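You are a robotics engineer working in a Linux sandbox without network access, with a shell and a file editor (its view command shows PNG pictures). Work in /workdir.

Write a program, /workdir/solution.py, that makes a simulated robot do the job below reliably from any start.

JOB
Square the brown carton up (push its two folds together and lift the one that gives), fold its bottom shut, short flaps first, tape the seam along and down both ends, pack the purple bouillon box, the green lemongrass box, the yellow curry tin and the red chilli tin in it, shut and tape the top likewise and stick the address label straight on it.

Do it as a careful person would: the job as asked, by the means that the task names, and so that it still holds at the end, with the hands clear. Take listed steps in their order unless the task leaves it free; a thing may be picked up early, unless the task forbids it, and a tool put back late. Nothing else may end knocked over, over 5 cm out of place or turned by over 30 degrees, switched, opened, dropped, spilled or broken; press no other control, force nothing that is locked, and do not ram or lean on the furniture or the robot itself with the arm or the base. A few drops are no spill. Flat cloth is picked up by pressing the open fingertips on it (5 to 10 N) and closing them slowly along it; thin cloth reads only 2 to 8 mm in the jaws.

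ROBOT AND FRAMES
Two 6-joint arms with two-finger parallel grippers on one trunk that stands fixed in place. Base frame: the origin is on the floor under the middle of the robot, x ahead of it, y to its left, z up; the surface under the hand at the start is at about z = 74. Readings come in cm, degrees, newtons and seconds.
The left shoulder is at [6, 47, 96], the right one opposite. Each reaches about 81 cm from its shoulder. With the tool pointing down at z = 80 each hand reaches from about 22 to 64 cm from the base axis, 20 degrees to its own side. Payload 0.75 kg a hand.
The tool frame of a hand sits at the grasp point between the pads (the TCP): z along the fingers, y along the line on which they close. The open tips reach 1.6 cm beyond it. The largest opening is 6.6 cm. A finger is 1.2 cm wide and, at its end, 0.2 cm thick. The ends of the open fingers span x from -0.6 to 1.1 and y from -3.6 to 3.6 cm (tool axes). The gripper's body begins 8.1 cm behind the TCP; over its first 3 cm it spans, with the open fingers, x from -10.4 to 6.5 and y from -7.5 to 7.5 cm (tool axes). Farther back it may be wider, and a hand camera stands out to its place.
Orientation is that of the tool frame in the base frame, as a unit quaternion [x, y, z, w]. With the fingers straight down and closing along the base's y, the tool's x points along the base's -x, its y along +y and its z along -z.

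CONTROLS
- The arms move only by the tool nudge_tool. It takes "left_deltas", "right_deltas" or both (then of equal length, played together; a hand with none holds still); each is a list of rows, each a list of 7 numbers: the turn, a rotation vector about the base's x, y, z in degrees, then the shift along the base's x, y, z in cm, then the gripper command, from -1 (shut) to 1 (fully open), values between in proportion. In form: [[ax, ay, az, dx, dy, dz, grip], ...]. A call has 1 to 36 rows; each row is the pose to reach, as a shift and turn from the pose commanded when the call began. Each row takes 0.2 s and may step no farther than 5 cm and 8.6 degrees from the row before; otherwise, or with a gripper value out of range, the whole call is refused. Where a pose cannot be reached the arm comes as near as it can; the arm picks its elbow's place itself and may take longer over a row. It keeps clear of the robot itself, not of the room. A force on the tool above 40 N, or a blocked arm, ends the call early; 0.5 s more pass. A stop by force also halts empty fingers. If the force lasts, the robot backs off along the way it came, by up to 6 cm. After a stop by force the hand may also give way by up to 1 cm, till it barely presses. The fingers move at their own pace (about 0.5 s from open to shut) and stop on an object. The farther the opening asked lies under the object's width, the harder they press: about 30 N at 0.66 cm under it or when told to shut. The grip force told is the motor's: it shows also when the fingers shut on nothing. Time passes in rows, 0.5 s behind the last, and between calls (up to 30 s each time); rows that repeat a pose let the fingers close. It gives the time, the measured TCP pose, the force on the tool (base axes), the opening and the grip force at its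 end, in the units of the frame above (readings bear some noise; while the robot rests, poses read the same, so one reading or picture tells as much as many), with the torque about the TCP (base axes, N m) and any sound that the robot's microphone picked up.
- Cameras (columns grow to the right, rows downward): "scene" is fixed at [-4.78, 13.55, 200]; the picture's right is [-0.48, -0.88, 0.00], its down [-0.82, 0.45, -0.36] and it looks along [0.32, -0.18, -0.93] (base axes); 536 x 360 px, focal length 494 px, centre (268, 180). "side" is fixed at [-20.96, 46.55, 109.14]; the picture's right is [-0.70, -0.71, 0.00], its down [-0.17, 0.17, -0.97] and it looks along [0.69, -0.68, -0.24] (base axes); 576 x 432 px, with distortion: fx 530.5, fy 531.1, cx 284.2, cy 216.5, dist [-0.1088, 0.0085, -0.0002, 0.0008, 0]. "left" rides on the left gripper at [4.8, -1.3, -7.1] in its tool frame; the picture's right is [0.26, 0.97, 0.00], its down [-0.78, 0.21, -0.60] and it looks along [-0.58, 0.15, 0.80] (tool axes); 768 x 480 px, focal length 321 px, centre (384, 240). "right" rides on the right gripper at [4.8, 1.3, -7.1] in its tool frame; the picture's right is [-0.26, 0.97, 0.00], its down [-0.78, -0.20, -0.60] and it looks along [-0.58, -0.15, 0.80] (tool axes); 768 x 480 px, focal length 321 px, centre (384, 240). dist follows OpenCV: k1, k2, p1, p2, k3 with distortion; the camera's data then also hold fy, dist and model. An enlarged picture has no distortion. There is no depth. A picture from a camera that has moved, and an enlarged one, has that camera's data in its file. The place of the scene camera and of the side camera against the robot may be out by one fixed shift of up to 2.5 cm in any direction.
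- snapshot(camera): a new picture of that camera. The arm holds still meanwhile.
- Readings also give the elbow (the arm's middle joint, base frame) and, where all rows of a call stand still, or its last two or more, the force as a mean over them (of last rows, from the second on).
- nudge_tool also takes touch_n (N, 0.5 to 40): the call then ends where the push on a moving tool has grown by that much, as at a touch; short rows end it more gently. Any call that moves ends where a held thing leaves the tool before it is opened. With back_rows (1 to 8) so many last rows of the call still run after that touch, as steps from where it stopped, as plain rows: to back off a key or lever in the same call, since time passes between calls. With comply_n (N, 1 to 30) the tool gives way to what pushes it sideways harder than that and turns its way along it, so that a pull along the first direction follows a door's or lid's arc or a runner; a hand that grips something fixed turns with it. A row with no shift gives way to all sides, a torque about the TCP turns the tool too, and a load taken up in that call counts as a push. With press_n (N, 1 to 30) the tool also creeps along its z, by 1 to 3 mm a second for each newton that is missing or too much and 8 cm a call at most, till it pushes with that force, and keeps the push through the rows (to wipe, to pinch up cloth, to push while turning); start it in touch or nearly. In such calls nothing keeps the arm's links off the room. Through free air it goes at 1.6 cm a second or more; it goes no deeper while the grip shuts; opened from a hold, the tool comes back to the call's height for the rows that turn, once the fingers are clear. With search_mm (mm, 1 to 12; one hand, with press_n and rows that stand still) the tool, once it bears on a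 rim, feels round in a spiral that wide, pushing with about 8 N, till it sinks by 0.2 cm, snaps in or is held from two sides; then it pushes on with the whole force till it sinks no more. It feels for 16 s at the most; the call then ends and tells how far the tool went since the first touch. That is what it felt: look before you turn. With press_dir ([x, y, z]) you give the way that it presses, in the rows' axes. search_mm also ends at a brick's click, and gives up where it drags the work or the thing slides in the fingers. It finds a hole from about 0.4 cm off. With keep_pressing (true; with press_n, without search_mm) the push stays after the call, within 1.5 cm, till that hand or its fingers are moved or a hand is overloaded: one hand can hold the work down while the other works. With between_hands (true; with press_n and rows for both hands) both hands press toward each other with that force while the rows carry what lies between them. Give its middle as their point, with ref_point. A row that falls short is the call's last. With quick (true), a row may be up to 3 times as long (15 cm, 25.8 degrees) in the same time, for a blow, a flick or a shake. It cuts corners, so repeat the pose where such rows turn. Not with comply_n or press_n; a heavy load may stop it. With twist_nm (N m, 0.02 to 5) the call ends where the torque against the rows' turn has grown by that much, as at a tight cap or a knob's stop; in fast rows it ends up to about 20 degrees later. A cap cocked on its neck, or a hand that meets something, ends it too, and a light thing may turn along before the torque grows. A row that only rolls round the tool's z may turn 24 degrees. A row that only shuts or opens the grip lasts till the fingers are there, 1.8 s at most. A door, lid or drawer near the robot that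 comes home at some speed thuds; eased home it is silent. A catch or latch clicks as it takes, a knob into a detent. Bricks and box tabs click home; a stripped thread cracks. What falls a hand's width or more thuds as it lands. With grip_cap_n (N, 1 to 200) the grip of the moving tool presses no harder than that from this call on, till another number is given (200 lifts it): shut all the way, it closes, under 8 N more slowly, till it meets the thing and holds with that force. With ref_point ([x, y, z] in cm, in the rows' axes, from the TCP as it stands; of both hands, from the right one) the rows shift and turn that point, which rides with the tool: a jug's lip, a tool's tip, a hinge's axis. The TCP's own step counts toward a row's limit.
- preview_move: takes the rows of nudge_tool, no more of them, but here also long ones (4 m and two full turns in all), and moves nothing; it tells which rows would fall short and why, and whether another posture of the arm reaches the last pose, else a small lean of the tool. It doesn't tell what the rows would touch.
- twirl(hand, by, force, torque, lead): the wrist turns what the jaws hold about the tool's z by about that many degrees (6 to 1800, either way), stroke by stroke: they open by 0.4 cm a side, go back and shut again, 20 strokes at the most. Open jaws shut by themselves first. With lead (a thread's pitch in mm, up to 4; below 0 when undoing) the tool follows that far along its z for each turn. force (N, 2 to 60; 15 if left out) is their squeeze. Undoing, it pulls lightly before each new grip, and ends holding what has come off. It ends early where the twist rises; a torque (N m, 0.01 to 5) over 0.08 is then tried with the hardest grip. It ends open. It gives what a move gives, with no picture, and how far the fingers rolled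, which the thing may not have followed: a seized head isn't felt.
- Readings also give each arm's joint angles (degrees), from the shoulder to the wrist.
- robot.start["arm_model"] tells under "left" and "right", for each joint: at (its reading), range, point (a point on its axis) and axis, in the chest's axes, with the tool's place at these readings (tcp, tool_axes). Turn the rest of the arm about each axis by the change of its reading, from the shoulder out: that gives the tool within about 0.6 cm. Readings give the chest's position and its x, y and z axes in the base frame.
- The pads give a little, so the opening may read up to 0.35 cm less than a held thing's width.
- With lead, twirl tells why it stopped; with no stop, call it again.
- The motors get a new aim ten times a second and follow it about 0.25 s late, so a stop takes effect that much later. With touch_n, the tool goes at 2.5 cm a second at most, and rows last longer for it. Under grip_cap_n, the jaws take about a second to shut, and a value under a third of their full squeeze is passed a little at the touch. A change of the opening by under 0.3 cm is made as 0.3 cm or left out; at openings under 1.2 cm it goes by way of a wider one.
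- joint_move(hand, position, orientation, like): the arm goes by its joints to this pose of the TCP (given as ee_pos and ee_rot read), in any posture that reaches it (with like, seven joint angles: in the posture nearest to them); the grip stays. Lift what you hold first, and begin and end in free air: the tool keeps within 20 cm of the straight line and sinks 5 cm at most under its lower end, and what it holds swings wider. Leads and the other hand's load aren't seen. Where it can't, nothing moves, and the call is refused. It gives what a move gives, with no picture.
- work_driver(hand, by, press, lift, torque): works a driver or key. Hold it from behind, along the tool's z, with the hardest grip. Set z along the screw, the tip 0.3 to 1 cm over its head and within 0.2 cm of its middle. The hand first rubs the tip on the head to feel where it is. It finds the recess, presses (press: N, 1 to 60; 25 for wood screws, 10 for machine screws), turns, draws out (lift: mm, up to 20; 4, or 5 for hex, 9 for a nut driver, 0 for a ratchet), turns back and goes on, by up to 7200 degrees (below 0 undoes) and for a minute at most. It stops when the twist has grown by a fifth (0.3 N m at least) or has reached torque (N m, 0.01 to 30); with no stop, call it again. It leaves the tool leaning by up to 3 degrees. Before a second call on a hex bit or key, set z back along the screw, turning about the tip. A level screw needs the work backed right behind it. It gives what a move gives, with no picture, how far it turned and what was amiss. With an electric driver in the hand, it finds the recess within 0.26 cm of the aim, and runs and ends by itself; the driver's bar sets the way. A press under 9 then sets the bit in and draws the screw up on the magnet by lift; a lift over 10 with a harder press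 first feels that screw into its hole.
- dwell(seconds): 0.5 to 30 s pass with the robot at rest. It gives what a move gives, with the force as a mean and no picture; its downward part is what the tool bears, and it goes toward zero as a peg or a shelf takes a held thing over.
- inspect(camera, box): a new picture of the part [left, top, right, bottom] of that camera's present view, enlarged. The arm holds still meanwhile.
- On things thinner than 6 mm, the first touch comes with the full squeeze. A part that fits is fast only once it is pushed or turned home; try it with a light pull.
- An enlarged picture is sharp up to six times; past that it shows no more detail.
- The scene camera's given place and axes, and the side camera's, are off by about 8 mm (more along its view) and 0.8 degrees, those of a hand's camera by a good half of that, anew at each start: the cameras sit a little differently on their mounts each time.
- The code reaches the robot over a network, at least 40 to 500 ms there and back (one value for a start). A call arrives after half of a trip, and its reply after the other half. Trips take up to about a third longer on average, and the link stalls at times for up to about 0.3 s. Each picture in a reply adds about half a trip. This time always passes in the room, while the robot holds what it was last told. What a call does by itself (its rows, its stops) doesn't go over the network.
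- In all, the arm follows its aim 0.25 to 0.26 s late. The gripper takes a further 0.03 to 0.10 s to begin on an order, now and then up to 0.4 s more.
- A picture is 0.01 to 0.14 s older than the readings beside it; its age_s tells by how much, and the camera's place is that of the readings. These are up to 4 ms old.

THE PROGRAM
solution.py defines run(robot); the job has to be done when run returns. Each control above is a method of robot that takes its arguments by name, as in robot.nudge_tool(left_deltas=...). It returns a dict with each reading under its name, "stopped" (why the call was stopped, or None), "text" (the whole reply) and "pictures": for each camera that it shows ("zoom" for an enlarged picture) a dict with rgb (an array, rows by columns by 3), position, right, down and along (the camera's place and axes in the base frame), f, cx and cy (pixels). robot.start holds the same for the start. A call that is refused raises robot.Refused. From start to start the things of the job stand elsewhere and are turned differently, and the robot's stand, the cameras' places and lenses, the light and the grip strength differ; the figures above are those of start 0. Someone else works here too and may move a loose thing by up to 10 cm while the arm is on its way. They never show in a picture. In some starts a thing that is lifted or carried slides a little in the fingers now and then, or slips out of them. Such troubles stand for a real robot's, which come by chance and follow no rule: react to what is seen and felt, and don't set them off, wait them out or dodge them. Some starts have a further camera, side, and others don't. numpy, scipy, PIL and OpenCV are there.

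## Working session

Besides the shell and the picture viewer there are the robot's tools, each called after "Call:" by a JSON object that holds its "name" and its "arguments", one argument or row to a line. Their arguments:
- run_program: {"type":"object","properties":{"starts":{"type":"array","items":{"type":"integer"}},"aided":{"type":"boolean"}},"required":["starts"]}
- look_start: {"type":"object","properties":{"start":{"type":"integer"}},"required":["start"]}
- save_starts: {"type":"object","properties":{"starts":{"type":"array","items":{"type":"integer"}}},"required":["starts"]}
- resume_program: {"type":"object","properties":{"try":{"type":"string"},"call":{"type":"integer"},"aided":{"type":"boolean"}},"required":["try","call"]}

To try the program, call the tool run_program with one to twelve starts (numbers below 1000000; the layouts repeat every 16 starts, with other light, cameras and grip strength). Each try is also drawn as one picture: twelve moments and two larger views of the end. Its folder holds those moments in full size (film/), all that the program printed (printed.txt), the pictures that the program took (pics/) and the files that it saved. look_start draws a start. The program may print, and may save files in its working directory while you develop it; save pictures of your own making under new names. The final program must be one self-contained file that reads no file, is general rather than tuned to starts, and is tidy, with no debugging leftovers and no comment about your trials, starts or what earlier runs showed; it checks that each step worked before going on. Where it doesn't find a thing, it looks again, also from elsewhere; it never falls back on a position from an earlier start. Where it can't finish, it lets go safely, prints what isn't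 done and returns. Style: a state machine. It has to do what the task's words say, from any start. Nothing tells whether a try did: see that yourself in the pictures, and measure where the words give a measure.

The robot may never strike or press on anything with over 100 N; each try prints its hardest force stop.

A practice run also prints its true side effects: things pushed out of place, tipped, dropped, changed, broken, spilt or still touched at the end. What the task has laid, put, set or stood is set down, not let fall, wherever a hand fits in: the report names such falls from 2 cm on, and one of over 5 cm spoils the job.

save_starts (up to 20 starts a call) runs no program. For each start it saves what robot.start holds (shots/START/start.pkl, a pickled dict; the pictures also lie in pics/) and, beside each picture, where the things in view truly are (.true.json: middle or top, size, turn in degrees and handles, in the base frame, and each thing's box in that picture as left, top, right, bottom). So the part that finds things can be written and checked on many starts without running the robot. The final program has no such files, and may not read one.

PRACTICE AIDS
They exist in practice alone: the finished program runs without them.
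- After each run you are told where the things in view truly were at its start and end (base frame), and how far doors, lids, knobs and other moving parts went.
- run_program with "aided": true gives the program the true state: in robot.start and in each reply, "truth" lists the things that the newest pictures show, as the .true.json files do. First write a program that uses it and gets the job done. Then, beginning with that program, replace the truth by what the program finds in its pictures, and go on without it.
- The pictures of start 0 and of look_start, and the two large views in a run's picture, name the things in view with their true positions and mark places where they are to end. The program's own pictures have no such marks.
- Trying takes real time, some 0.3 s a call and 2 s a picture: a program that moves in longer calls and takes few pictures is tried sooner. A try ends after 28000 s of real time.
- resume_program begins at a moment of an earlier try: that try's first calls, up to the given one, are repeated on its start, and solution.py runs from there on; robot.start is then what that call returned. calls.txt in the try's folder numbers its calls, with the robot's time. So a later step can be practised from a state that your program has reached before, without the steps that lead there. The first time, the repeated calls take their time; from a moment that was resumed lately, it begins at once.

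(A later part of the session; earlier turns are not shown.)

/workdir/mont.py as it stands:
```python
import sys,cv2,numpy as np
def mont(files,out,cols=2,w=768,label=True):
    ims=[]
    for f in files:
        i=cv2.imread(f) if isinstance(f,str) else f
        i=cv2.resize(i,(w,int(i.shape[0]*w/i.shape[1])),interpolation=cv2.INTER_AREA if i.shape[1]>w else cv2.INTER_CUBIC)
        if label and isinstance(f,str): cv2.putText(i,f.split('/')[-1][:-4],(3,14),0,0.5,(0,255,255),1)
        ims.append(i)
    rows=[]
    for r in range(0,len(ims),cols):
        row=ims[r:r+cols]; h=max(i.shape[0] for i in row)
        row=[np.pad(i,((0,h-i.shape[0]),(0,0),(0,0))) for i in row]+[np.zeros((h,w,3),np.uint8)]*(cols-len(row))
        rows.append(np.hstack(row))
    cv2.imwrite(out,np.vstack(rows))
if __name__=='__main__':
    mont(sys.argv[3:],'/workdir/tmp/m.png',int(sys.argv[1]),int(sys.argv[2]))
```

```bash
cd /workdir; cat base.py
```

```text
import numpy as np, cv2, time
from scipy.spatial.transform import Rotation as Rot
np.set_printoptions(precision=2, suppress=True, linewidth=160)
X, Y, Z = np.eye(3)
SIDES = ('left', 'right')
def V(*a): return np.array(a, float)
def unit(v):
    v = np.asarray(v, float); return v / max(np.linalg.norm(v), 1e-9)
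def turn(axis, deg): return Rot.from_rotvec(unit(axis) * np.radians(deg)).as_matrix()
def rotvec(R): return np.degrees(Rot.from_matrix(R).as_rotvec())
def from_rotvec(v): return Rot.from_rotvec(np.radians(v)).as_matrix()
def pose(R=None, p=(0, 0, 0)):
    T = np.eye(4); T[:3, 3] = p
    if R is not None: T[:3, :3] = R
    return T
def inv(T): return pose(T[:3, :3].T, -T[:3, :3].T @ T[:3, 3])
def at(T, p): return np.asarray(p, float) @ T[:3, :3].T + T[:3, 3]
def shifted(T, d):
    T = T.copy(); T[:3, 3] += d; return T
def about(point, axis, deg):
    R = turn(axis, deg); return pose(R, np.asarray(point) - R @ point)
def aim(z, y=None, x=None):
    z = unit(z)
    if y is None: y = np.cross(z, x)
    y = unit(y - z * (np.asarray(y) @ z))
    return np.column_stack([np.cross(y, z), y, z])
def heading(deg): return V(np.cos(np.radians(deg)), np.sin(np.radians(deg)), 0)
def blend(A, B, t):
    return pose(from_rotvec(rotvec(B[:3, :3] @ A[:3, :3].T) * t) @ A[:3, :3], A[:3, 3] + (B[:3, 3] - A[:3, 3]) * t)
def gap(A, B): return np.linalg.norm(A[:3, 3] - B[:3, 3]), np.linalg.norm(rotvec(B[:3, :3] @ A[:3, :3].T))

LIM = np.array([[-175, 175], [-104, 70], [2, 178], [-175, 175], [-105, 126], [-175, 175]], float)
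L1, L2, L3, OFF = np.hypot(6, 30), 30.0, 20.0, np.degrees(np.arctan2(6, 30))
R0 = np.column_stack([-Z, Y, X])
def sgn(side): return 1.0 if side == 'left' else -1.0
def shoulder(side): return V(6, 47 * sgn(side), 96)
def fk(side, q, links=False):
    s = sgn(side)
    R = turn(Z, -s * q[0]) @ turn(Y, q[1])
    e = shoulder(side) + R @ V(6, 0, 30)
    R = R @ turn(Y, q[2] - 90)
    w = e + R @ V(30, 0, 0)
    R = R @ turn(X, -s * q[3]) @ turn(Y, q[4]) @ turn(X, -s * q[5])
    T = pose(R @ R0, w + R @ V(20, 0, 0))
    return (T, e, w) if links else T
def ik(side, T):
    """all postures (elbow up)"""
    s = sgn(side)
    w = T[:3, 3] - L3 * T[:3, 2] - shoulder(side)
    d = np.linalg.norm(w)
    if d > L1 + L2 - 0.05: return []
    q0 = -s * np.degrees(np.arctan2(w[1], w[0]))
    a = np.degrees(np.arccos(np.clip((L1 ** 2 + d * d - L2 ** 2) / (2 * L1 * d), -1, 1)))
    b = np.degrees(np.arccos(np.clip((L1 ** 2 + L2 ** 2 - d * d) / (2 * L1 * L2), -1, 1)))
    q1 = np.degrees(np.arctan2(np.hypot(w[0], w[1]), w[2])) - a - OFF
    q2 = 180 - b + OFF
    R = (turn(Z, -s * q0) @ turn(Y, q1 + q2 - 90)).T @ T[:3, :3] @ R0.T
    out = []
    for f in (1, -1):
        q4 = f * np.degrees(np.arccos(np.clip(R[0, 0], -1, 1)))
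        q3 = np.degrees(np.arctan2(f * R[1, 0], -f * R[2, 0]))
        q5 = np.degrees(np.arctan2(f * R[0, 1], f * R[0, 2]))
        out.append(V(q0, q1, q2, -s * q3, q4, -s * q5))
    return out
def margin(q): return min((q - LIM[:, 0]).min(), (LIM[:, 1] - q).min())

def arm_angles(side, T):
    w = T[:3, 3] - L3 * T[:3, 2] - shoulder(side); d = min(np.linalg.norm(w), L1 + L2 - 0.05)
    a = np.degrees(np.arccos(np.clip((L1 ** 2 + d * d - L2 ** 2) / (2 * L1 * d), -1, 1)))
    b = np.degrees(np.arccos(np.clip((L1 ** 2 + L2 ** 2 - d * d) / (2 * L1 * L2), -1, 1)))
    return V(-sgn(side) * np.degrees(np.arctan2(w[1], w[0])), np.degrees(np.arctan2(np.hypot(w[0], w[1]), w[2])) - a - OFF, 180 - b + OFF)

class Hands:
    def __init__(self, robot):
        self.robot = robot; self.truth = {}; self.n = 0
        self.take(robot.start)
        self.cmd = {s: self.tcp(s) for s in SIDES}
        self.aim = {s: self.tcp(s) for s in SIDES}
        self.grip = {s: (-1.0 if self.r[s + '_grip_force'] > 3 else self.r[s + '_grip_width'] / 3.3 - 1) for s in SIDES}
        self.grip = {s: (1.0 if g > 0.97 else g) for s, g in self.grip.items()}
        self.way = {s: np.zeros(3) for s in SIDES}
        self.slack = {s: np.array([[0, 0.12], [-0.5, 0.65], [-0.2, 0.38]]) for s in SIDES}
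        self.doubt = {s: np.array([np.diag([0.05, 0.005]), np.diag([0.2, 0.05]), np.diag([0.2, 0.03])]) for s in SIDES}
    def take(self, r):
        if 'left_ee_pos' in r: self.r = r
        if 'truth' in r: self.truth = {t['name']: t for t in r['truth']}
        return r
    def tcp(self, s): return pose(Rot.from_quat(self.r[s + '_ee_rot']).as_matrix(), self.r[s + '_ee_pos'])
    def q(self, s): return np.delete(np.array(self.r[s + '_joint angles'], float), 2)
    def force(self, s): return np.array(self.r[s + '_wrist_force'], float)
    def width(self, s): return self.r[s + '_grip_width']
    def call(self, name, **k):
        self.n += 1
        return self.take(getattr(self.robot, name)(**k))
    def lead(self, s, path):
        """commands that carry the joints through their dead band onto the wanted poses"""
        out = []; last = arm_angles(s, self.aim[s])
        for T in path:
            q = arm_angles(s, T); step = q - last; last = q
            self.way[s] = np.clip(self.way[s] + step / 0.08, -1, 1)
            extra = self.slack[s][:, 0] + self.slack[s][:, 1] * self.way[s]
            out.append(fk(s, [*(q + extra), 0, 0, 0]) @ inv(fk(s, [*q, 0, 0, 0])) @ T)
        return out
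    def learn(self, s, before):
        now = arm_angles(s, self.tcp(s)); miss = arm_angles(s, self.cmd[s]) - now
        for j in range(3):
            if abs(self.way[s][j]) == 1 and (now[j] - before[j]) * self.way[s][j] > 0.3:
                h = V(1, self.way[s][j]); P = self.doubt[s][j] + np.diag([0.02, 0.0005]); e = miss[j] - h @ self.slack[s][j]
                if abs(e) < 1.2:
                    k = P @ h / (h @ P @ h + 0.04); self.slack[s][j] += k * e; self.doubt[s][j] = P - np.outer(k, h @ P)
    def play(self, paths, grips=None, free=True, **opt):
        """paths: side -> list of poses (one per row)"""
        n = max(len(p) for p in paths.values())
        for k in range(0, n, 36):
            args = {}; before = {s: arm_angles(s, self.tcp(s)) for s in paths}
            for s, p in paths.items():
                p = (list(p) + [p[-1]] * n)[k:min(n, k + 36)]
                g = (grips or {}).get(s, self.grip[s])
                g = [g] * n if np.isscalar(g) else (list(g) + [g[-1]] * n)
                C = self.cmd[s]; led = self.lead(s, p)
                for i, T in enumerate(led):
                    A = led[i - 1] if i else C
                    led[i] = blend(A, T, min(1, 1 / max(1e-6, *(np.array(gap(A, T)) / (4.9, 8.4)))))
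                args[s + '_deltas'] = [[*map(float, rotvec(T[:3, :3] @ C[:3, :3].T)), *map(float, T[:3, 3] - C[:3, 3]), float(g[k + i])] for i, T in enumerate(led)]
                self.cmd[s], self.aim[s], self.grip[s] = led[-1].copy(), p[-1].copy(), g[k + len(p) - 1]
            r = self.call('nudge_tool', **args, **opt)
            if r['stopped'] or 'short' in r['text']:
                print('  !', self.n, r['stopped'], [l[:150] for l in r['text'].split('\n') if 'short' in l])
                for s in paths: self.cmd[s] = self.tcp(s); self.aim[s] = self.tcp(s); self.way[s] *= 0
                return r
            if free:
                for s in paths: self.learn(s, before[s])
        return r
    def move(self, left=None, right=None, cm=3.0, deg=6.5, gl=None, gr=None, hold=0, **opt):
        """waypoints per hand (equal count), straight between them"""
        goals = {s: (g if isinstance(g, list) else [g]) for s, g in (('left', left), ('right', right)) if g is not None}
        grips = {s: g for s, g in (('left', gl), ('right', gr)) if g is not None}
        for s in grips: goals.setdefault(s, [self.aim[s]])
        m = max(len(g) for g in goals.values())
        goals = {s: g + [g[-1]] * (m - len(g)) for s, g in goals.items()}
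        paths = {s: [] for s in goals}; last = {s: self.aim[s] for s in goals}
        for i in range(m):
            n = max(1, *[int(np.ceil(max(np.array(gap(last[s], goals[s][i])) / (cm, deg)) - 1e-6)) for s in goals])
            for s in goals:
                paths[s] += [blend(last[s], goals[s][i], (k + 1) / n) for k in range(n)]
                last[s] = goals[s][i]
        for s in goals: paths[s] += [last[s]] * hold
        return self.play(paths, grips, **opt)
    def swing(self, s, T, q=None):
        if q is None:
            c = [q for q in ik(s, T) if margin(q) > 0]
            q = min(c, key=lambda q: np.abs(q - self.q(s)).sum()) if c else None
        k = {} if q is None else dict(like=[float(v) for v in np.insert(q, 2, 0)])
        r = self.call('joint_move', hand=s, position=[float(v) for v in T[:3, 3]], orientation=[float(v) for v in Rot.from_matrix(T[:3, :3]).as_quat()], **k)
        self.cmd[s] = self.tcp(s) if r['stopped'] else T.copy()
        self.aim[s] = self.tcp(s); self.way[s] *= 0; self.doubt[s][:, 0, 0] += (0.02, 0.4, 0.2)
        if r['stopped']: print('  ! swing', self.n, r['stopped'])
        return r
    def snap(self, cam): return self.call('snapshot', camera=cam)['pictures'][cam]
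    def zoom(self, cam, box): return self.call('inspect', camera=cam, box=[int(v) for v in box])['pictures']['zoom']
    def show(self, tag='', which='lr'):
        f = lambda v: ','.join(f'{x:.1f}' for x in v); g = lambda v: ','.join(f'{x:.0f}' for x in v)
        print(f"[{self.n}] {tag}", *[f"{s[0].upper()} p({f(self.tcp(s)[:3, 3])}) e({f(self.tcp(s)[:3, 3] - self.aim[s][:3, 3])}) F({g(self.force(s))}) w{self.width(s):.1f}" for s in SIDES if s[0] in which])
def project(pic, P):
    d = np.asarray(P, float) - pic['position']
    z = d @ np.asarray(pic['along']); x = d @ np.asarray(pic['right']) / z; y = d @ np.asarray(pic['down']) / z
    if 'dist' in pic:
        k1, k2, p1, p2, k3 = pic['dist']; r2 = x * x + y * y; g = 1 + k1 * r2 + k2 * r2 ** 2 + k3 * r2 ** 3
        x, y = x * g + 2 * p1 * x * y + p2 * (r2 + 2 * x * x), y * g + p1 * (r2 + 2 * y * y) + 2 * p2 * x * y
    return np.stack([pic['cx'] + pic['f'] * x, pic['cy'] + pic.get('fy', pic['f']) * y], -1)
def ray(pic, uv):
    uv = np.asarray(uv, float)
    return np.asarray(pic['along']) + ((uv[..., :1] - pic['cx']) * np.asarray(pic['right']) + (uv[..., 1:] - pic['cy']) * np.asarray(pic['down'])) / pic['f']
def on_level(pic, uv, z):
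    d = ray(pic, uv); return pic['position'] + d * ((z - pic['position'][2]) / d[..., 2:])
def zoom_at(H, cam, P, size):
    pic = H.robot.start['pictures'][cam] if cam in H.robot.start.get('pictures', {}) else H.__dict__.setdefault('_' + cam, None) or H.snap(cam)
    H.__dict__['_' + cam] = pic
    h, w = pic['rgb'].shape[:2]
    c = project(pic, P); r = min(w / 2, pic['f'] * size / 2 / np.linalg.norm(np.asarray(P) - pic['position'])); ry = r * h / w
    c = np.clip(c, [r, ry], [w - r, h - ry])
    return H.zoom(cam, [c[0] - r, c[1] - ry, c[0] + r, c[1] + ry])
def look_pose(side, eye, target, up=Z):
    """tool pose whose camera sits at eye and looks at target; tool x leans toward up"""
    s = sgn(side)
    al = unit(V(-0.58, 0.15 * s, 0.80)); c = V(4.8, -1.3 * s, -7.1)
    R = aim(np.asarray(target) - eye, x=up) @ aim(al, x=X).T
    return pose(R, eye - R @ c)

TABLE, TIP = 74.0, 1.6
def box_points(x, y, z, n=3):
    return np.stack(np.meshgrid(np.linspace(*x, n), np.linspace(*y, n), np.linspace(*z, n)), -1).reshape(-1, 3)
def hand_points(side, w):
    pts = []
    for d in (0, 1.5, 3, 4.5, 6.4, 8.5):
        hx = 0.55 + 0.33 * d if d < 7 else 2.0
        for s in (1, -1):
            for y in (w / 2 + 0.07 * max(0, d - 1.5), w / 2 + min(2.6, 0.2 + 0.37 * d)):
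                pts += [(hx, s * y, TIP - d), (-hx, s * y, TIP - d)]
    c = -1.3 * sgn(side)
    return np.vstack([pts, box_points((-3, 2.7), (-7.5, 7.5), (-11, -8.1), 4), box_points((-3.5, 2), (-2.5, 2.5), (-22, -11), 4),
                      box_points((4.3, 6.5), (c - 1.2, c + 1.2), (-9.5, -7), 2), box_points((-11.5, -5), (-2.3, 2.3), (-14, -9))])
def tip_pose(R, p, off=(0, 0, TIP)): return pose(R, np.asarray(p) - R @ np.asarray(off, float))
def best_q(side, T):
    c = ik(side, T)
    return c[0].round(0) if c else None
def carton_truth(H, tag=''):
    t = H.truth; out = []
    if 'brown carton' in t: c = t['brown carton']; out.append(f"C {c['centre']} yaw {c['yaw']} tilt {c['tilt']}")
    for n, e in sorted(t.items()):
        if 'now' in e: (abs(e['now']) > 0.6 and 'back wall' not in n and 'right wall' not in n) and out.append(''.join(w[0] for w in n.split()[2:]) + f":{e['now']:.1f}")
    print('    truth', tag, ' '.join(out))

def tilt(d, t): return unit(unit(d) * np.sin(np.radians(t)) - Z * np.cos(np.radians(t)))
def feel(H, s, d, most, step=0.35, lag=0.45):
    """step along d until the hand stays behind; returns measured pose at contact, leaves it pressing"""
    d = unit(d); last = H.tcp(s)[:3, 3] @ d; behind = max(-0.2, min(0.2, H.aim[s][:3, 3] @ d - last))
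    for k in range(int(most / step) + 1):
        H.move(**{s: shifted(H.aim[s], d * step)}, hold=1, free=False)
        now = H.tcp(s)[:3, 3] @ d
        if now - last < 0.5 * step and (H.aim[s][:3, 3] @ d - now - behind > lag or -H.force(s) @ d > 11): return H.tcp(s)
        last = now
    return None
def follow(side, poses, q=None):
    """joint paths through the poses: list of (worst margin, [q...])"""
    sols = [ik(side, T) for T in poses]
    if not all(sols): return []
    out = []
    for first in (sols[0] if q is None else [min(sols[0], key=lambda a: np.abs((a - q + 180) % 360 - 180).sum())]):
        qs = [first if q is None else q + (first - q + 180) % 360 - 180]
        for c in sols[1:]:
            d = min([(a - qs[-1] + 180) % 360 - 180 for a in c], key=lambda d: np.abs(d).sum())
            qs.append(qs[-1] + d)
        out.append((min(margin(a) for a in qs), qs))
    return sorted(out, key=lambda o: -o[0])
def dense(poses, cm=2.0, deg=6.0):
    out = [poses[0]]
    for B in poses[1:]:
        A = out[-1]; n = max(1, int(np.ceil(max(np.array(gap(A, B)) / (cm, deg)) - 1e-6)))
        out += [blend(A, B, (k + 1) / n) for k in range(n)]
    return out
def check(side, poses, tag=''):
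    r = follow(side, dense(poses))
    print('  check', side, tag, [(round(m), qs[0].round(0).tolist(), qs[-1].round(0).tolist()) for m, qs in r[:1]])
    return r[0][1][0] if r else None

def frame(H):
    c = H.truth['brown carton']; u = heading(c['yaw']); return V(*c['centre'][:2], TABLE), u, np.cross(Z, u)
def load_pic(path):
    import json
    p = json.load(open(path.replace('.png', '.json'))); p = {k: (np.array(v, float) if isinstance(v, list) else v) for k, v in p.items()}
    p['rgb'] = cv2.imread(path)[..., ::-1].copy(); return p
def rectify(pic, origin, a, b, ra, rb, k):
    """picture of the plane origin + s*a + t*b; columns follow a, rows follow b"""
    s, t = np.meshgrid(np.arange(ra[0], ra[1], 1 / k), np.arange(rb[0], rb[1], 1 / k))
    uv = project(pic, origin + s[..., None] * a + t[..., None] * b).astype(np.float32)
    return cv2.remap(pic['rgb'], uv[..., 0], uv[..., 1], cv2.INTER_LINEAR)
def gridded(im, ra, rb, k, step=2):
    im = np.ascontiguousarray(im[..., ::-1])
    for s in range(int(np.ceil(ra[0] / step)) * step, int(ra[1]), step):
        for t in range(int(np.ceil(rb[0] / step)) * step, int(rb[1]), step):
            cv2.circle(im, (int((s - ra[0]) * k), int((t - rb[0]) * k)), 1, (0, 255, 0), -1)
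        cv2.putText(im, str(s), (int((s - ra[0]) * k) - 6, 12), 0, 0.4, (255, 0, 0))
    for t in range(int(np.ceil(rb[0] / step)) * step, int(rb[1]), step): cv2.putText(im, str(t), (0, int((t - rb[0]) * k) + 4), 0, 0.4, (255, 0, 0))
    return im
ROLLER = V(14.15, -5.05, 0)
def gun_true(H):
    """gun pose from truth, assuming its g_z stays level or near: from centre, handle point"""
    g = H.truth['red tape gun']; t = np.radians(g['tilt'])
    gx = heading(g['yaw']) * np.cos(t) - Z * np.sin(t); gy = heading(g['yaw'] + 90)
    return pose(np.column_stack([gx, gy, np.cross(gx, gy)]), g['centre'])
def gun_pose(nose, travel, lean):
    """gun hanging nose down, handle leaning toward the travel direction by lean degrees"""
    gx = -Z * np.cos(np.radians(lean)) - travel * np.sin(np.radians(lean)); gz = np.cross(travel, -Z) * 1.0
    gz = np.cross(-Z, -travel); R = np.column_stack([gx, np.cross(gz, gx), gz])
    return pose(R, nose - R @ ROLLER)

def settle(H, n=2, tol=0.12, axes=None, gain=0.8, **want):
    """correct the aim until the measured place is the wanted one (under load)"""
    for k in range(n):
        e = {s: (T[:3, 3] - H.tcp(s)[:3, 3]) for s, T in want.items()}
        if axes is not None: e = {s: d * axes for s, d in e.items()}
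        if max(np.linalg.norm(d) for d in e.values()) < tol: break
        H.move(**{s: shifted(H.aim[s], gain * d) for s, d in e.items()}, hold=1, free=False)
def wall_angle(H):
    t = H.truth
    if 'brown carton left wall' in t: return t['brown carton left wall']['now']
    if 'brown carton back wall' in t: return 180 - t['brown carton back wall']['now']
def sind(a): return np.sin(np.radians(a))
def cosd(a): return np.cos(np.radians(a))
def radial(side, p): return unit((np.asarray(p, float) - shoulder(side)) * (1, 1, 0))
def start_q(side, poses):
    r = follow(side, dense(poses))
    if not r or r[0][0] < 2: print('  check', side, 'fails', r and (round(r[0][0]), r[0][1][0].round(0), r[0][1][-1].round(0)))
    return r[0][1][0] if r else None
def enter(H, side, path, direct=True):
    """bring the hand to path[0] in a posture from which the whole path can be followed"""
    r = follow(side, dense([H.aim[side]] + path), H.q(side)) if direct else []
    if r and r[0][0] > 5 and np.abs(np.diff(r[0][1], axis=0)).max() < 20: return H.move(**{side: path[0]})
    return H.swing(side, path[0], start_q(side, path))
```

```bash
cd /workdir; cat steps.py; cat solution.py; cat dry.py; cat runs/041_start8/printed.txt
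```

```text
from base import *
def drag(H,o2,yaw2):
    o,u,v=frame(H); u2=heading(yaw2); v2=np.cross(Z,u2); o2=V(*o2,TABLE)
    def hands(o,u,v,z):
        a,b=o-5*u+Z*(z+1.0),o+18*u+Z*(z+1.2)
        return tip_pose(aim(tilt(u,35),x=-u),a),tip_pose(aim(tilt(-u,15),x=u),b)
    L,R=hands(o,u,v,10); L2,R2=hands(o2,u2,v2,0)
    H.swing('right',R,start_q('right',[R,R2])); H.swing('left',L,start_q('left',[L,L2]))
    H.move(*hands(o,u,v,5)); H.move(*hands(o,u,v,1.3),hold=1)
    a=feel(H,'left',-Z,3); b=feel(H,'right',-Z,3); L,R=hands(o,u,v,0)
    dl,dr=a[2,3]-L[2,3]-0.35,b[2,3]-R[2,3]-0.35
    H.move(shifted(L2,Z*dl),shifted(R2,Z*dr),cm=1,hold=1,free=False)
    H.move(shifted(L2,Z*4),shifted(R2,Z*10)); carton_truth(H,'dragged')
    if hasattr(H.robot,'put'): H.truth['brown carton'].update(centre=[*o2[:2],74.2],yaw=yaw2)
def pinch_up(H):
    o,u,v=frame(H); t0=50
    RR=aim(tilt(v,t0),x=u); s=np.sign(-RR[2,1]); off=(0,3.5*s,TIP)
    Rp=o+13*u-14.3*v
    enter(H,'right',[tip_pose(RR,Rp+Z*12,off),tip_pose(RR,Rp-Z,off),tip_pose(RR,Rp+4*v,off),pose(aim(-Z,x=u),Rp+4*v+Z*26)],direct=False)
    H.move(right=tip_pose(RR,Rp+Z*6,off)); H.move(right=tip_pose(RR,Rp+Z*1.0,off),hold=1)
    TR=feel(H,'right',-Z,3); H.show('touch','r')
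    T=shifted(TR,Z*0.35); H.move(right=[shifted(TR,Z*0.9),T],hold=1,free=False); settle(H,right=T)
    T=shifted(T,v*3.2); H.move(right=T,cm=0.5,hold=1,free=False); carton_truth(H,'in'); H.snap('right')
    T=shifted(T,v*0.5+Z*1.5); H.move(right=T,cm=0.5,free=False); carton_truth(H,'hook')
    H.play({'right':[T]*6},{'right':[0.6,0.2,-0.2,-0.6,-1,-1]},free=False); H.show('pinch','r'); carton_truth(H); H.snap('right')
    tip=at(T,(0,0,TIP)); z0=tip[2]-TABLE
    def up(phi,fwd): return tip_pose(aim(tilt(v,min(t0,90-phi)),x=u),V(tip[0],tip[1],TABLE+24.7*sind(phi))+v*fwd)
    H.move(right=[up(25,1),up(40,3)],cm=2,hold=1,free=False); H.show('40','r'); carton_truth(H)
    H.move(right=[up(55,5),up(70,6),shifted(up(90,6),Z*1.5)],cm=2,hold=1,free=False); H.show('90','r'); carton_truth(H); H.snap('right'); H.snap('side')
    print(H.truth.get('brown carton'))
import sys; sys.path.insert(0,'/workdir')
from steps import *
def run(robot):
    H=Hands(robot)
    pinch_up(H)
"""kinematic dry run: python3 dry.py START [file]"""
import sys, pickle, json, glob, runpy, numpy as np
sys.path.insert(0,'/workdir')
from base import *
class Refused(Exception): pass
class Mock:
    Refused=Refused
    def __init__(s,n):
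        s.start=pickle.load(open(f'/workdir/shots/{n}/start.pkl','rb'))
        T={}
        for f in glob.glob(f'/workdir/shots/{n}/pics/*.true.json'):
            for t in json.load(open(f))['things']: T[t['name']]=t
        s.start['truth']=list(T.values()); s.r=dict(s.start); s.n=0
        s.cmd={h:pose(Rot.from_quat(s.r[h+'_ee_rot']).as_matrix(),s.r[h+'_ee_pos']) for h in SIDES}
        s.q={h:np.delete(np.array(s.r[h+'_joint angles'],float),2) for h in SIDES}
    def put(s,h,T,g=None):
        s.cmd[h]=T; low=at(T,hand_points(h,s.r[h+'_grip_width']))[:,2].min(); T=shifted(T,Z*max(0,74-low))
        s.r[h+'_ee_pos']=T[:3,3].tolist(); s.r[h+'_ee_rot']=Rot.from_matrix(T[:3,:3]).as_quat().tolist(); s.r[h+'_joint angles']=np.insert(s.q[h],2,0).tolist()
        if g is not None: s.r[h+'_grip_width']=3.3*(g+1)
    def reply(s): s.n+=1; return dict(s.r,stopped=None,text='')
    def nudge_tool(s,**k):
        for h in SIDES:
            rows=k.get(h+'_deltas')
            if not rows: continue
            C=s.cmd[h]; worst=99
            for r in rows:
                T=pose(from_rotvec(r[:3])@C[:3,:3],C[:3,3]+r[3:6]); f=follow(h,[T],s.q[h])
                if not f: worst=-999
                else: worst=min(worst,f[0][0]); s.q[h]=f[0][1][0]
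                P=at(T,hand_points(h,6.6))
                if ((P[:,0]<19.5)&(P[:,2]<85.5)).any(): worst=min(worst,-555)
            if worst<2: print('  DRY call',s.n+1,h,'margin',round(worst),s.q[h].round(0),T[:3,3])
            s.put(h,T,rows[-1][6])
        return s.reply()
    def joint_move(s,hand,position,orientation,like=None):
        T=pose(Rot.from_quat(orientation).as_matrix(),position); c=[q for q in ik(hand,T) if margin(q)>0]
        if not c: print('  DRY call',s.n+1,hand,'swing impossible',position)
        else: s.q[hand]=min(c,key=lambda q:np.abs(q-(np.delete(like,2) if like else s.q[hand])).sum())
        s.put(hand,T); return s.reply()
    def snapshot(s,camera): return dict(s.reply(),pictures={camera:s.start['pictures'].get(camera)})
    def inspect(s,camera,box): return dict(s.reply(),pictures={'zoom':s.start['pictures'].get(camera)})
    def dwell(s,**k): return s.reply()
if __name__=="__main__":
    import base; base.wall_angle=lambda H: 20
    import builtins; p=print
    builtins.print=lambda *a,**k: p(*a,**k) if a and ('DRY' in str(a[0]) or 'check' in str(a[0])) else None
    runpy.run_path(sys.argv[2] if len(sys.argv)>2 else 'solution.py')['run'](Mock(int(sys.argv[1]))); p('dry ok')
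[5] touch R p(33.3,-18.2,78.0) e(-0.1,0.0,0.0) F(-7,-7,14) w6.5
    truth in C [43.3, -2.2, 74.3] yaw -76.0 tilt 0 lw:2.0
    truth hook C [43.6, -2.1, 74.8] yaw -76.0 tilt 3 lw:2.0
[11] pinch R p(36.9,-17.5,79.8) e(-0.0,-0.2,-0.1) F(-1,-0,-5) w0.0
    truth  C [44.8, -1.5, 74.2] yaw -74.0 tilt 0 lw:2.0
[13] 40 R p(39.7,-16.7,90.8) e(-0.1,-0.2,-0.1) F(-0,2,-3) w0.0
    truth  C [44.8, -1.5, 74.2] yaw -74.0 tilt 0 lw:2.0
[14] 90 R p(43.9,-15.6,101.4) e(-0.1,-0.1,-0.4) F(-8,-6,-4) w0.0
    truth  C [44.8, -1.5, 74.2] yaw -74.0 tilt 0 lw:2.0
{'name': 'brown carton', 'centre': [44.8, -1.5, 74.2], 'size': [22.0, 10.1, 0.4], 'yaw': -74.0, 'tilt': 0, 'foot_top_z': [74.0, 74.3]}
```

```bash
cd /workdir; python3 mont.py 2 760 runs/041_start8/pics/011_right.png runs/041_start8/pics/014_right.png runs/041_start8/pics/000_side.png runs/041_start8/pics/000_scene.png; ls runs/041_start8 runs/041_start8/film; cat runs/041_start8/calls.txt | cut -c1-200
```

```text
runs/041_start8:
calls.txt
film
film.png
pics
printed.txt
solution.py

runs/041_start8/film:
00_0s.png
01_0s.png
02_6s.png
03_6s.png
04_6s.png
05_12s.png
06_12s.png
07_18s.png
08_18s.png
09_18s.png
10_21s.png
11_21s.png
1 2.5 s joint_move
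2 3.6 s nudge_tool
3 4.8 s nudge_tool
4 5.9 s nudge_tool
5 6.9 s nudge_tool
6 8.2 s nudge_tool
7 9.2 s nudge_tool
8 11.5 s nudge_tool
9 11.6 s snapshot
10 13.2 s nudge_tool
11 15.3 s nudge_tool
12 15.4 s snapshot
13 17.6 s nudge_tool
14 20.4 s nudge_tool
15 20.6 s snapshot
16 20.8 s snapshot
```

View /workdir/tmp/m.png

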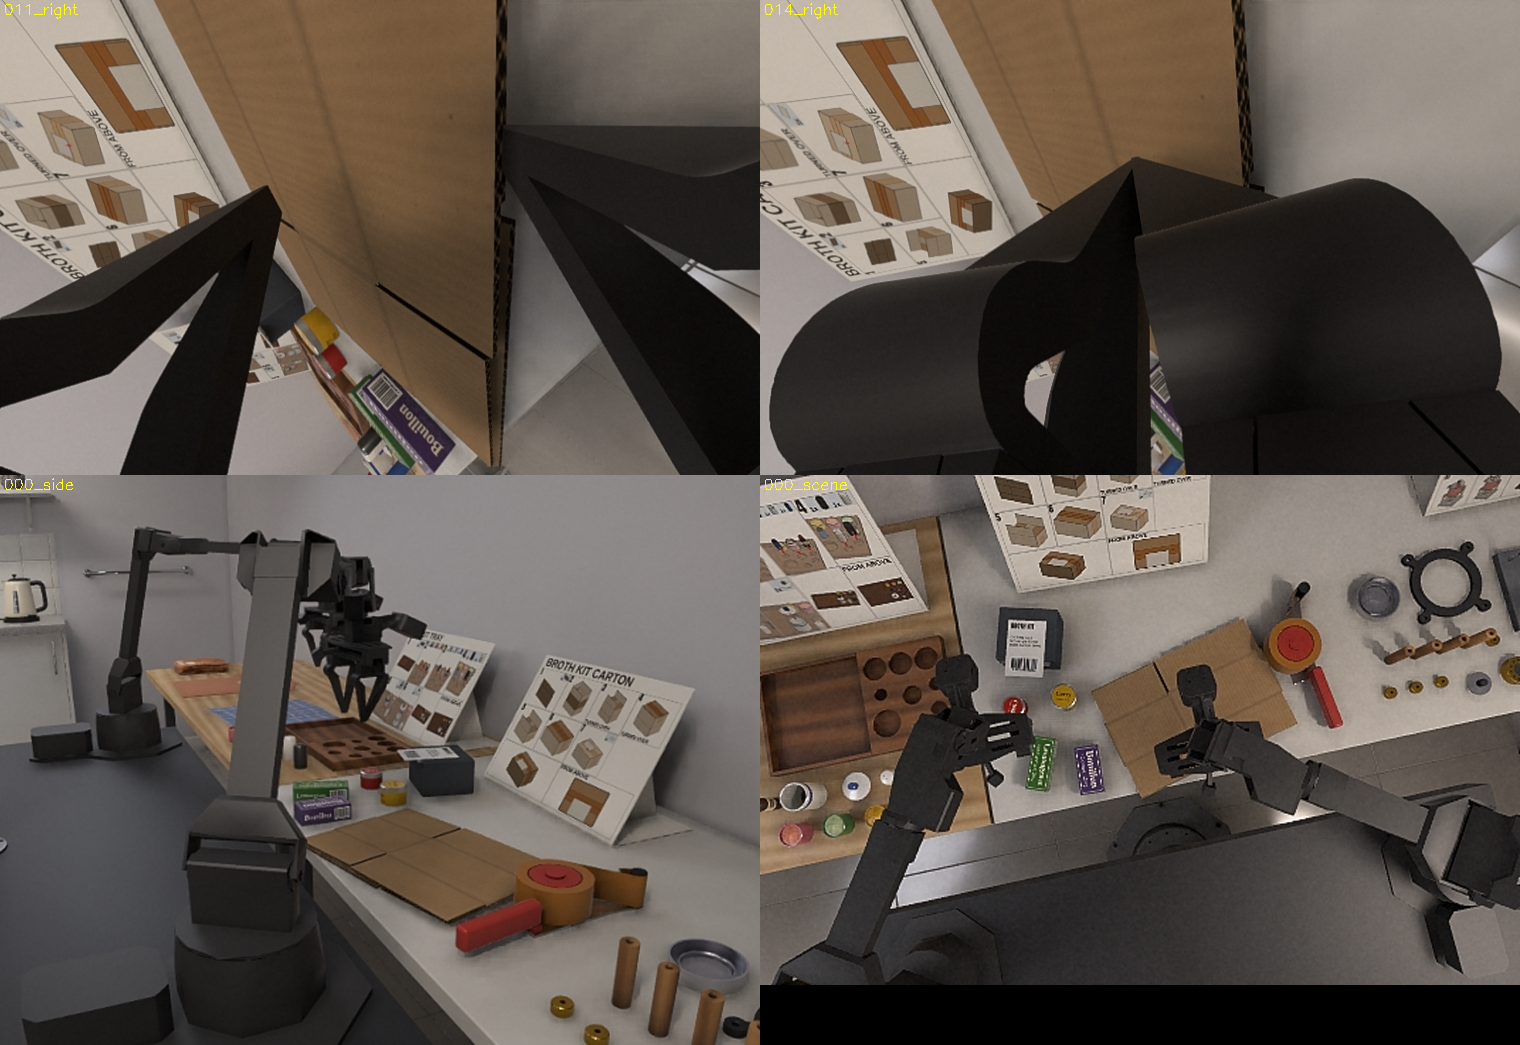

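View /workdir/start0/pics/000_scene.png

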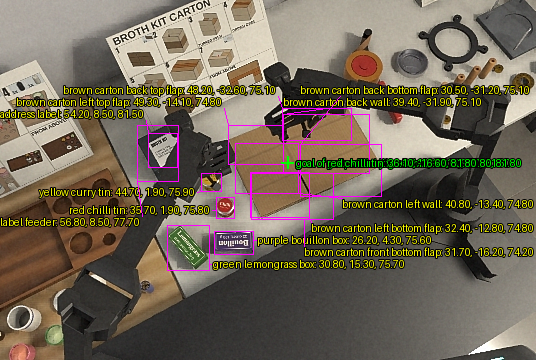

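```bash
cd /workdir; cat tmp/steps_pin.py; cat runs/040_start2/printed.txt; cat runs/040_start2/solution.py
```

```text
from base import *
def drag(H,o2,yaw2):
    o,u,v=frame(H); u2=heading(yaw2); v2=np.cross(Z,u2); o2=V(*o2,TABLE)
    def hands(o,u,v,z):
        a,b=o-5*u+Z*(z+1.0),o+18*u+Z*(z+1.2)
        return tip_pose(aim(tilt(u,35),x=-u),a),tip_pose(aim(tilt(-u,15),x=u),b)
    L,R=hands(o,u,v,10); L2,R2=hands(o2,u2,v2,0)
    H.swing('right',R,start_q('right',[R,R2])); H.swing('left',L,start_q('left',[L,L2]))
    H.move(*hands(o,u,v,5)); H.move(*hands(o,u,v,1.3),hold=1)
    a=feel(H,'left',-Z,3); b=feel(H,'right',-Z,3); L,R=hands(o,u,v,0)
    dl,dr=a[2,3]-L[2,3]-0.35,b[2,3]-R[2,3]-0.35
    H.move(shifted(L2,Z*dl),shifted(R2,Z*dr),cm=1,hold=1,free=False)
    H.move(shifted(L2,Z*4),shifted(R2,Z*10)); carton_truth(H,'dragged')
    if hasattr(H.robot,'put'): H.truth['brown carton'].update(centre=[*o2[:2],74.2],yaw=yaw2)
def crack(H):
    o,u,v=frame(H)
    RL=aim(tilt(u,42),x=-u); RR=aim(tilt(v,53),x=u)
    s=np.sign(-RR[2,1]); off=(0,3.5*s,TIP)
    Lp=o-1*u-1*v; Rp=o+14*u-14.3*v
    H.swing('right',tip_pose(RR,Rp+Z*12,off),start_q('right',[tip_pose(RR,Rp+Z*8,off),tip_pose(RR,Rp-Z,off),tip_pose(RR,Rp+4*v,off)]))
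    H.move(left=tip_pose(RL,Lp+Z*7),right=tip_pose(RR,Rp+Z*6,off))
    H.move(left=tip_pose(RL,Lp+Z*3),right=tip_pose(RR,Rp+Z*1.0,off),hold=1)
    TL=feel(H,'left',-Z,4); H.move(left=shifted(TL,-Z*1.1),free=False); dz=TL[2,3]-tip_pose(RL,Lp+Z*1.4)[2,3]
    TR=feel(H,'right',-Z,3); H.show('touch'); carton_truth(H)
    T=shifted(TR,Z*0.4); H.move(right=[shifted(TR,Z*0.9),T],hold=1,free=False); settle(H,right=T); H.snap('right')
    o2,u2,v2=frame(H); more=(o2+14*u2-o-14*u)@v
    T=shifted(T,v*(3.0+more)); H.move(right=T,cm=0.5,hold=1,free=False); H.show('in'); carton_truth(H); H.snap('right')
    def edge(a,more): return shifted(T,v*(7.5*(1-cosd(a))+more)+Z*(7.5*sind(a)+0.2))
    H.move(right=[edge(4,0),edge(15,0.2),edge(25,0.35),edge(37,0.5)],cm=0.5,hold=1,free=False); H.show('bend'); carton_truth(H); H.snap('right')
    H.move(right=[edge(25,0.5),edge(15,0.5),edge(7,0.5),shifted(T,v*0.8+u*5+Z*0.9),shifted(T,v*2.3+u*5+Z*0.7)],cm=0.6,hold=1,free=False); H.show('deep'); carton_truth(H); H.snap('right')
    pin=shifted(T,v*2.2+u*5-Z*0.7)
    H.move(left=shifted(TL,Z*3),right=pin,cm=1.0,hold=1,free=False); carton_truth(H,'pin')
    o,u,v=frame(H)
    hinge=o+11*u-2*v
    def left(th,push): return tip_pose(aim(tilt(u,30+th*0.55),x=v),hinge-u*(22*cosd(th)-push+0.3)+Z*(22*sind(th)-0.4+dz))
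    H.move(left=shifted(TL,Z*8-u*4),gl=-1); enter(H,'left',[shifted(left(2,-1.5),Z*9),left(2,0),left(25,1),left(50,1)])
    H.move(left=shifted(left(2,-1.5),Z*5)); H.move(left=shifted(left(2,-1.5),Z*2.0))
    H.move(left=left(2,-1.5),hold=1); H.move(left=left(2,1.4),cm=0.5,hold=1,free=False); H.show('push'); carton_truth(H)
    tip=at(pin,off)
    def right(roll): return about(tip,RR[:,2],roll)@pin
    sg=np.sign((at(right(10),(0,-3.3*s,TIP))-at(pin,(0,-3.3*s,TIP)))@u)
    for ths,roll in (((5,10,15,20),0),((25,30),15),((35,40),28),((45,50),33)):
        H.move(left=[left(t,1.4) for t in ths],right=right(sg*roll),cm=0.7,hold=1,free=False); H.show(ths[-1]); carton_truth(H)
        assert wall_angle(H)>8
    H.move(left=[left(t,p) for t,p in ((40,1),(30,0.5),(22,0))],right=right(sg*15),cm=1.5,hold=1,free=False); carton_truth(H,'back')
    H.move(right=[shifted(right(0),Z*1.3),shifted(right(0),-v*4+Z*1.5)],cm=0.7,hold=1,free=False); carton_truth(H)
    H.move(left=[left(t,p) for t,p in ((12,-0.5),(3,-1.5))],cm=1.0,hold=2,free=False); carton_truth(H,'rest')
    H.move(right=shifted(H.aim['right'],Z*12-v*2))
    assert wall_angle(H)>8
def push_folds(H,peaks=(45,70,95,112)):
    o,u,v=frame(H); th0=wall_angle(H) or 20
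    hinge=o+11*u+Z*0.35
    def folds(th):
        lean=np.degrees(np.arctan2(15*sind(th),22+15*cosd(th)))*np.clip((th-th0-5)/40,0,1)
        return hinge+22*(-u*cosd(lean)+Z*sind(lean)), hinge+15*(u*cosd(th-lean)+Z*sind(th-lean))
    def hands(th,push):
        a,b=folds(th); tl=30+20*np.clip((th-30)/90,0,1); tr=26
        deep=min(2.0,max(0,a[2]-TABLE-0.5))
        return (tip_pose(aim(tilt(u,tl),x=v),a+u*(push-0.4)+tilt(u,tl-20)*deep),
                tip_pose(aim(tilt(-u,tr),x=u),b-u*(push-0.2)+tilt(-u,tr-18)*2,(-0.55,0,TIP)))
    L0,R0=hands(th0,-1.5)
    H.swing('right',shifted(R0,Z*9),start_q('right',[shifted(R0,Z*8),R0]+[hands(t,0)[1] for t in (40,70,100,128)]))
    H.move(left=[shifted(L0,Z*2),L0],right=[shifted(R0,Z*4),R0],cm=1.5,hold=1)
    L,R=hands(th0,0.3); H.move(left=L,right=R,cm=0.5,hold=1,free=False); H.show('folds'); carton_truth(H)
    last=th0
    for th in peaks:
        w=[hands(t,0.8) for t in np.linspace(last,th,5)[1:]]; last=th
        H.move(left=[a for a,b in w],right=[b for a,b in w],cm=0.7,hold=1,free=False); H.show(th); carton_truth(H)
    H.snap('side')
    w=[hands(t,0) for t in (100,90,80)]
    H.move(left=[a for a,b in w],right=[b for a,b in w],cm=0.7,hold=1,free=False); H.show('eased'); carton_truth(H)
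    H.move(left=shifted(H.aim['left'],-u*8-Z*5),right=shifted(H.aim['right'],u*2+Z*2),cm=1,hold=2,free=False); carton_truth(H)
    truth dragged C [44.0, -12.5, 74.2] yaw -78.0 tilt 0 lw:2.0
[25] touch L p(43.4,-11.2,76.8) e(0.2,-0.4,1.0) F(-6,7,8) w6.6 R p(33.8,-28.8,77.6) e(-0.1,0.0,-0.1) F(-8,-4,13) w6.5
    truth  C [44.2, -13.0, 74.2] yaw -78.0 tilt 0 lw:2.0
[30] in L p(43.8,-11.1,76.8) e(0.6,-0.2,1.1) F(-2,4,8) w6.6 R p(36.5,-28.4,77.7) e(-0.2,-0.2,-0.4) F(-5,-3,4) w6.6
    truth  C [44.7, -12.6, 74.2] yaw -75.0 tilt 0 lw:2.0
[32] bend L p(44.2,-11.1,77.2) e(1.1,-0.2,1.4) F(-1,0,10) w6.5 R p(38.3,-28.2,82.0) e(-0.4,-0.4,-0.7) F(-3,-1,-12) w6.6
    truth  C [45.2, -12.5, 74.6] yaw -73.0 tilt 2 bbf:-24.1 lw:2.0
[34] deep L p(44.1,-11.0,76.8) e(1.0,-0.2,1.1) F(2,-1,6) w6.6 R p(39.8,-32.8,78.4) e(-0.1,-0.1,-0.3) F(-4,-1,4) w6.6
    truth  C [45.0, -12.5, 74.2] yaw -73.0 tilt 0 bbf:-9.1 lw:2.0
    truth pin C [44.6, -11.9, 74.6] yaw -71.0 tilt 2 bbf:-9.0 lw:2.0
[42] push L p(40.3,-1.4,75.5) e(1.0,1.0,-0.5) F(-8,16,6) w0.0 R p(40.5,-33.2,77.8) e(0.7,-0.5,0.4) F(-5,-6,18) w6.4
    truth  C [45.5, -12.5, 74.6] yaw -72.0 tilt 2 bbf:-9.0 lw:2.0
[43] 20 L p(40.6,-2.6,82.3) e(1.0,0.8,-0.3) F(5,-4,-3) w0.0 R p(40.5,-33.2,77.8) e(0.7,-0.5,0.4) F(-6,-5,18) w6.4
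    truth  C [45.7, -13.1, 78.0] yaw -72.0 tilt 20 bbf:-9.0 lw:20.2
[44] 30 L p(40.7,-4.5,85.9) e(0.6,0.3,-0.1) F(3,-0,-5) w0.0 R p(40.9,-34.0,77.9) e(0.9,-0.3,0.6) F(3,-3,18) w6.3
    truth  C [46.8, -14.0, 79.8] yaw -74.0 tilt 30 bbf:-9.0 fbf:1.2 lw:30.3 rbf:0.9
[45] 40 L p(41.2,-6.6,89.0) e(0.5,0.3,-0.1) F(-2,5,0) w0.0 R p(41.0,-34.8,77.8) e(1.1,-0.4,0.8) F(4,-2,19) w6.3
    truth  C [47.1, -15.0, 81.4] yaw -74.0 tilt 40 bbf:-9.0 fbf:1.2 lw:40.2
[46] 50 L p(42.0,-9.0,91.2) e(0.4,0.3,-0.4) F(-6,9,2) w0.0 R p(41.1,-35.1,77.8) e(1.2,-0.4,1.0) F(4,-3,19) w6.5
    truth  C [47.5, -16.2, 82.6] yaw -74.0 tilt 49 fbf:1.2 lw:49.3
    truth back C [45.6, -12.5, 75.6] yaw -73.0 tilt 7 bbf:-5.3 lw:7.4
    truth  C [37.5, -12.6, 74.2] yaw -63.0 tilt 0 bbf:-5.3 lw:7.5
    truth rest C [37.5, -12.6, 74.2] yaw -63.0 tilt 0 bbf:-5.3 lw:7.6
  ! 52 stopped in row 11 (right hand): the force on the tool passed its limit at 49 N (the readings are from after the stop); the commanded pose is now the measured one []
  ! 53 stopped in row 7 (right hand): the force on the tool passed its limit at 53 N (the readings are from after the stop); the commanded pose is now the measured one []
[53] folds L p(30.9,-5.1,77.5) e(0.0,0.0,0.0) F(3,-5,-1) w0.0 R p(48.4,-40.2,81.5) e(0.0,0.0,0.0) F(-4,0,4) w6.6
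    truth  C [49.9, -23.7, 76.2] yaw -83.0 tilt 10 fbf:2.9 lbf:-2.3
[54] 45 L p(31.5,-6.6,79.1) e(0.3,-0.6,1.3) F(5,-8,-5) w0.0 R p(46.7,-37.1,82.3) e(0.4,-0.2,0.3) F(7,-0,-3) w6.6
    truth  C [48.8, -21.4, 75.5] yaw -84.0 tilt 7 bbf:-4.3 fbf:1.3 lbf:-1.3 rbf:0.8
[55] 70 L p(32.5,-8.7,85.3) e(0.3,-0.7,1.4) F(2,-4,-5) w0.0 R p(46.2,-35.9,83.9) e(0.5,-0.2,0.2) F(8,0,-4) w6.6
    truth  C [48.8, -21.4, 75.3] yaw -84.0 tilt 6 bbf:-4.6 fbf:1.3 lbf:-1.3 rbf:0.8
[56] 95 L p(33.4,-10.2,88.2) e(0.4,-0.7,1.7) F(2,-4,-4) w0.0 R p(44.7,-32.8,86.7) e(0.5,-0.1,0.2) F(9,1,-4) w6.6
    truth  C [48.8, -21.4, 75.3] yaw -84.0 tilt 6 bbf:-4.6 fbf:1.3 lbf:-1.3 lw:11.1 rbf:0.8
[57] 112 L p(33.7,-11.2,89.6) e(0.3,-0.7,1.7) F(-1,1,-3) w0.0 R p(43.2,-30.2,88.0) e(0.3,-0.2,0.2) F(8,1,-3) w6.6
    truth  C [48.8, -21.4, 75.3] yaw -84.0 tilt 6 bbf:-4.6 fbf:1.3 lbf:-1.3 lw:11.1 rbf:0.8
[59] eased L p(32.4,-8.3,86.0) e(0.3,-0.4,1.0) F(-2,4,2) w0.0 R p(45.7,-35.5,85.0) e(0.2,-0.2,0.1) F(-7,-2,1) w6.6
    truth  C [48.8, -21.4, 75.3] yaw -84.0 tilt 6 bbf:-4.6 fbf:1.3 lbf:-1.3 rbf:0.8
  ! 60 None ["left hand out of reach, approached as far as the arm can: row 10 (row 10: the arm can't take that pose from this posture; short by 1.1 cm and 0.0 degr"]
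    truth  C [48.8, -21.4, 75.3] yaw -84.0 tilt 6 bbf:-4.6 fbf:1.3 lbf:-1.3 rbf:0.8
import sys; sys.path.insert(0,'/workdir')
from steps import *
def run(robot):
    H=Hands(robot)
    drag(H,(44.5,-12.5),-79); crack(H); push_folds(H)
```

```bash
cd /workdir; cat shots/8/pics/*scene*.true.json | python3 -c "
import json,sys
d=json.load(sys.stdin)
for t in d['things']: print({k:v for k,v in t.items() if k!='box'})
print({k:v for k,v in d.items() if k!='things'})"; grep -l between_hands runs/*/solution.py
```

```text
{'name': 'brown carton', 'centre': [43.1, -2.4, 74.2], 'size': [22.0, 10.1, 0.4], 'yaw': -76.0, 'tilt': 0, 'foot_top_z': [74.0, 74.3]}
{'name': 'purple bouillon box', 'centre': [36.5, 14.4, 75.6], 'size': [9.8, 5.0, 3.2], 'yaw': 177.0, 'tilt': 0, 'foot_top_z': [74.0, 77.2]}
{'name': 'brown carton inside', 'top': [38.8, -3.4, 81.8], 'size': [20.8, 13.8], 'yaw': -76.0}
{'name': 'green lemongrass box', 'centre': [39.8, 23.9, 75.7], 'size': [11.0, 4.4, 3.4], 'yaw': 159.0, 'tilt': 0, 'foot_top_z': [74.0, 77.4]}
{'name': 'yellow curry tin', 'centre': [52.4, 16.5, 75.9], 'size': [5.2, 5.2, 3.8], 'yaw': -108.0, 'tilt': 0, 'foot_top_z': [74.0, 77.8]}
{'name': 'red chilli tin', 'centre': [52.5, 27.1, 75.8], 'size': [4.6, 4.6, 3.6], 'yaw': 156.0, 'tilt': 0, 'foot_top_z': [74.0, 77.6]}
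{'name': 'address label', 'centre': [62.8, 21.5, 81.5], 'size': [7.6, 11.4, 0.0], 'yaw': -105.0, 'tilt': 0, 'foot_top_z': [81.4, 81.6]}
{'name': 'brown carton left bottom flap', 'centre': [34.1, -1.0, 74.8], 'handles': [[31.7, -4.0, 74.9]], 'moves': 'turns', 'axis': [0.23, -0.97, 0.03], 'pivot': [37.8, -0.1, 74.8], 'now': 0.0, 'shut_open': [90.0, 0.0]}
{'name': 'brown carton front bottom flap', 'centre': [34.5, -4.5, 74.2], 'handles': [[30.8, -1.7, 74.2]], 'moves': 'turns', 'axis': [-0.23, 0.97, 0.0], 'pivot': [38.2, -3.6, 74.2], 'now': 0.0, 'shut_open': [90.0, 0.0]}
{'name': 'brown carton left wall', 'centre': [42.3, 1.0, 74.8], 'moves': 'turns', 'axis': [-0.97, -0.23, 0.0], 'pivot': [44.1, -6.3, 74.9], 'now': 2.0, 'shut_open': [90.0, 0.0]}
{'name': 'brown carton back bottom flap', 'centre': [38.0, -19.0, 75.1], 'handles': [[35.9, -23.2, 75.1]], 'moves': 'turns', 'axis': [0.23, -0.97, 0.0], 'pivot': [41.7, -18.2, 75.1], 'now': 0.0, 'shut_open': [90.0, 0.0]}
{'name': 'brown carton back wall', 'centre': [46.6, -17.0, 75.1], 'moves': 'turns', 'axis': [-0.97, -0.23, 0.0], 'pivot': [49.2, -27.7, 74.9], 'now': 178.0, 'shut_open': [90.0, 0.0]}
{'name': 'brown carton right bottom flap', 'centre': [39.2, -22.4, 74.4], 'handles': [[35.7, -20.7, 74.4]], 'moves': 'turns', 'axis': [-0.23, 0.97, -0.03], 'pivot': [42.9, -21.5, 74.4], 'now': -0.0, 'shut_open': [90.0, 0.0]}
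{'name': 'brown carton left top flap', 'centre': [50.6, 3.0, 74.8], 'handles': [[53.5, 3.7, 74.8]], 'moves': 'turns', 'axis': [-0.23, 0.97, -0.03], 'pivot': [46.9, 2.1, 74.8], 'now': 0.0, 'shut_open': [90.0, 0.0]}
{'name': 'brown carton front top flap', 'centre': [51.8, -0.3, 74.2], 'handles': [[54.7, 0.4, 74.2]], 'moves': 'turns', 'axis': [0.23, -0.97, 0.0], 'pivot': [48.1, -1.2, 74.2], 'now': 0.0, 'shut_open': [90.0, 0.0]}
{'name': 'brown carton right wall', 'centre': [47.5, -20.4, 74.4], 'moves': 'turns', 'axis': [-0.97, -0.23, 0.0], 'pivot': [45.7, -13.1, 74.3], 'now': 2.0, 'shut_open': [90.0, 0.0]}
{'time_s': 0.0}
runs/009_start4/solution.py
runs/012_start3/solution.py
```

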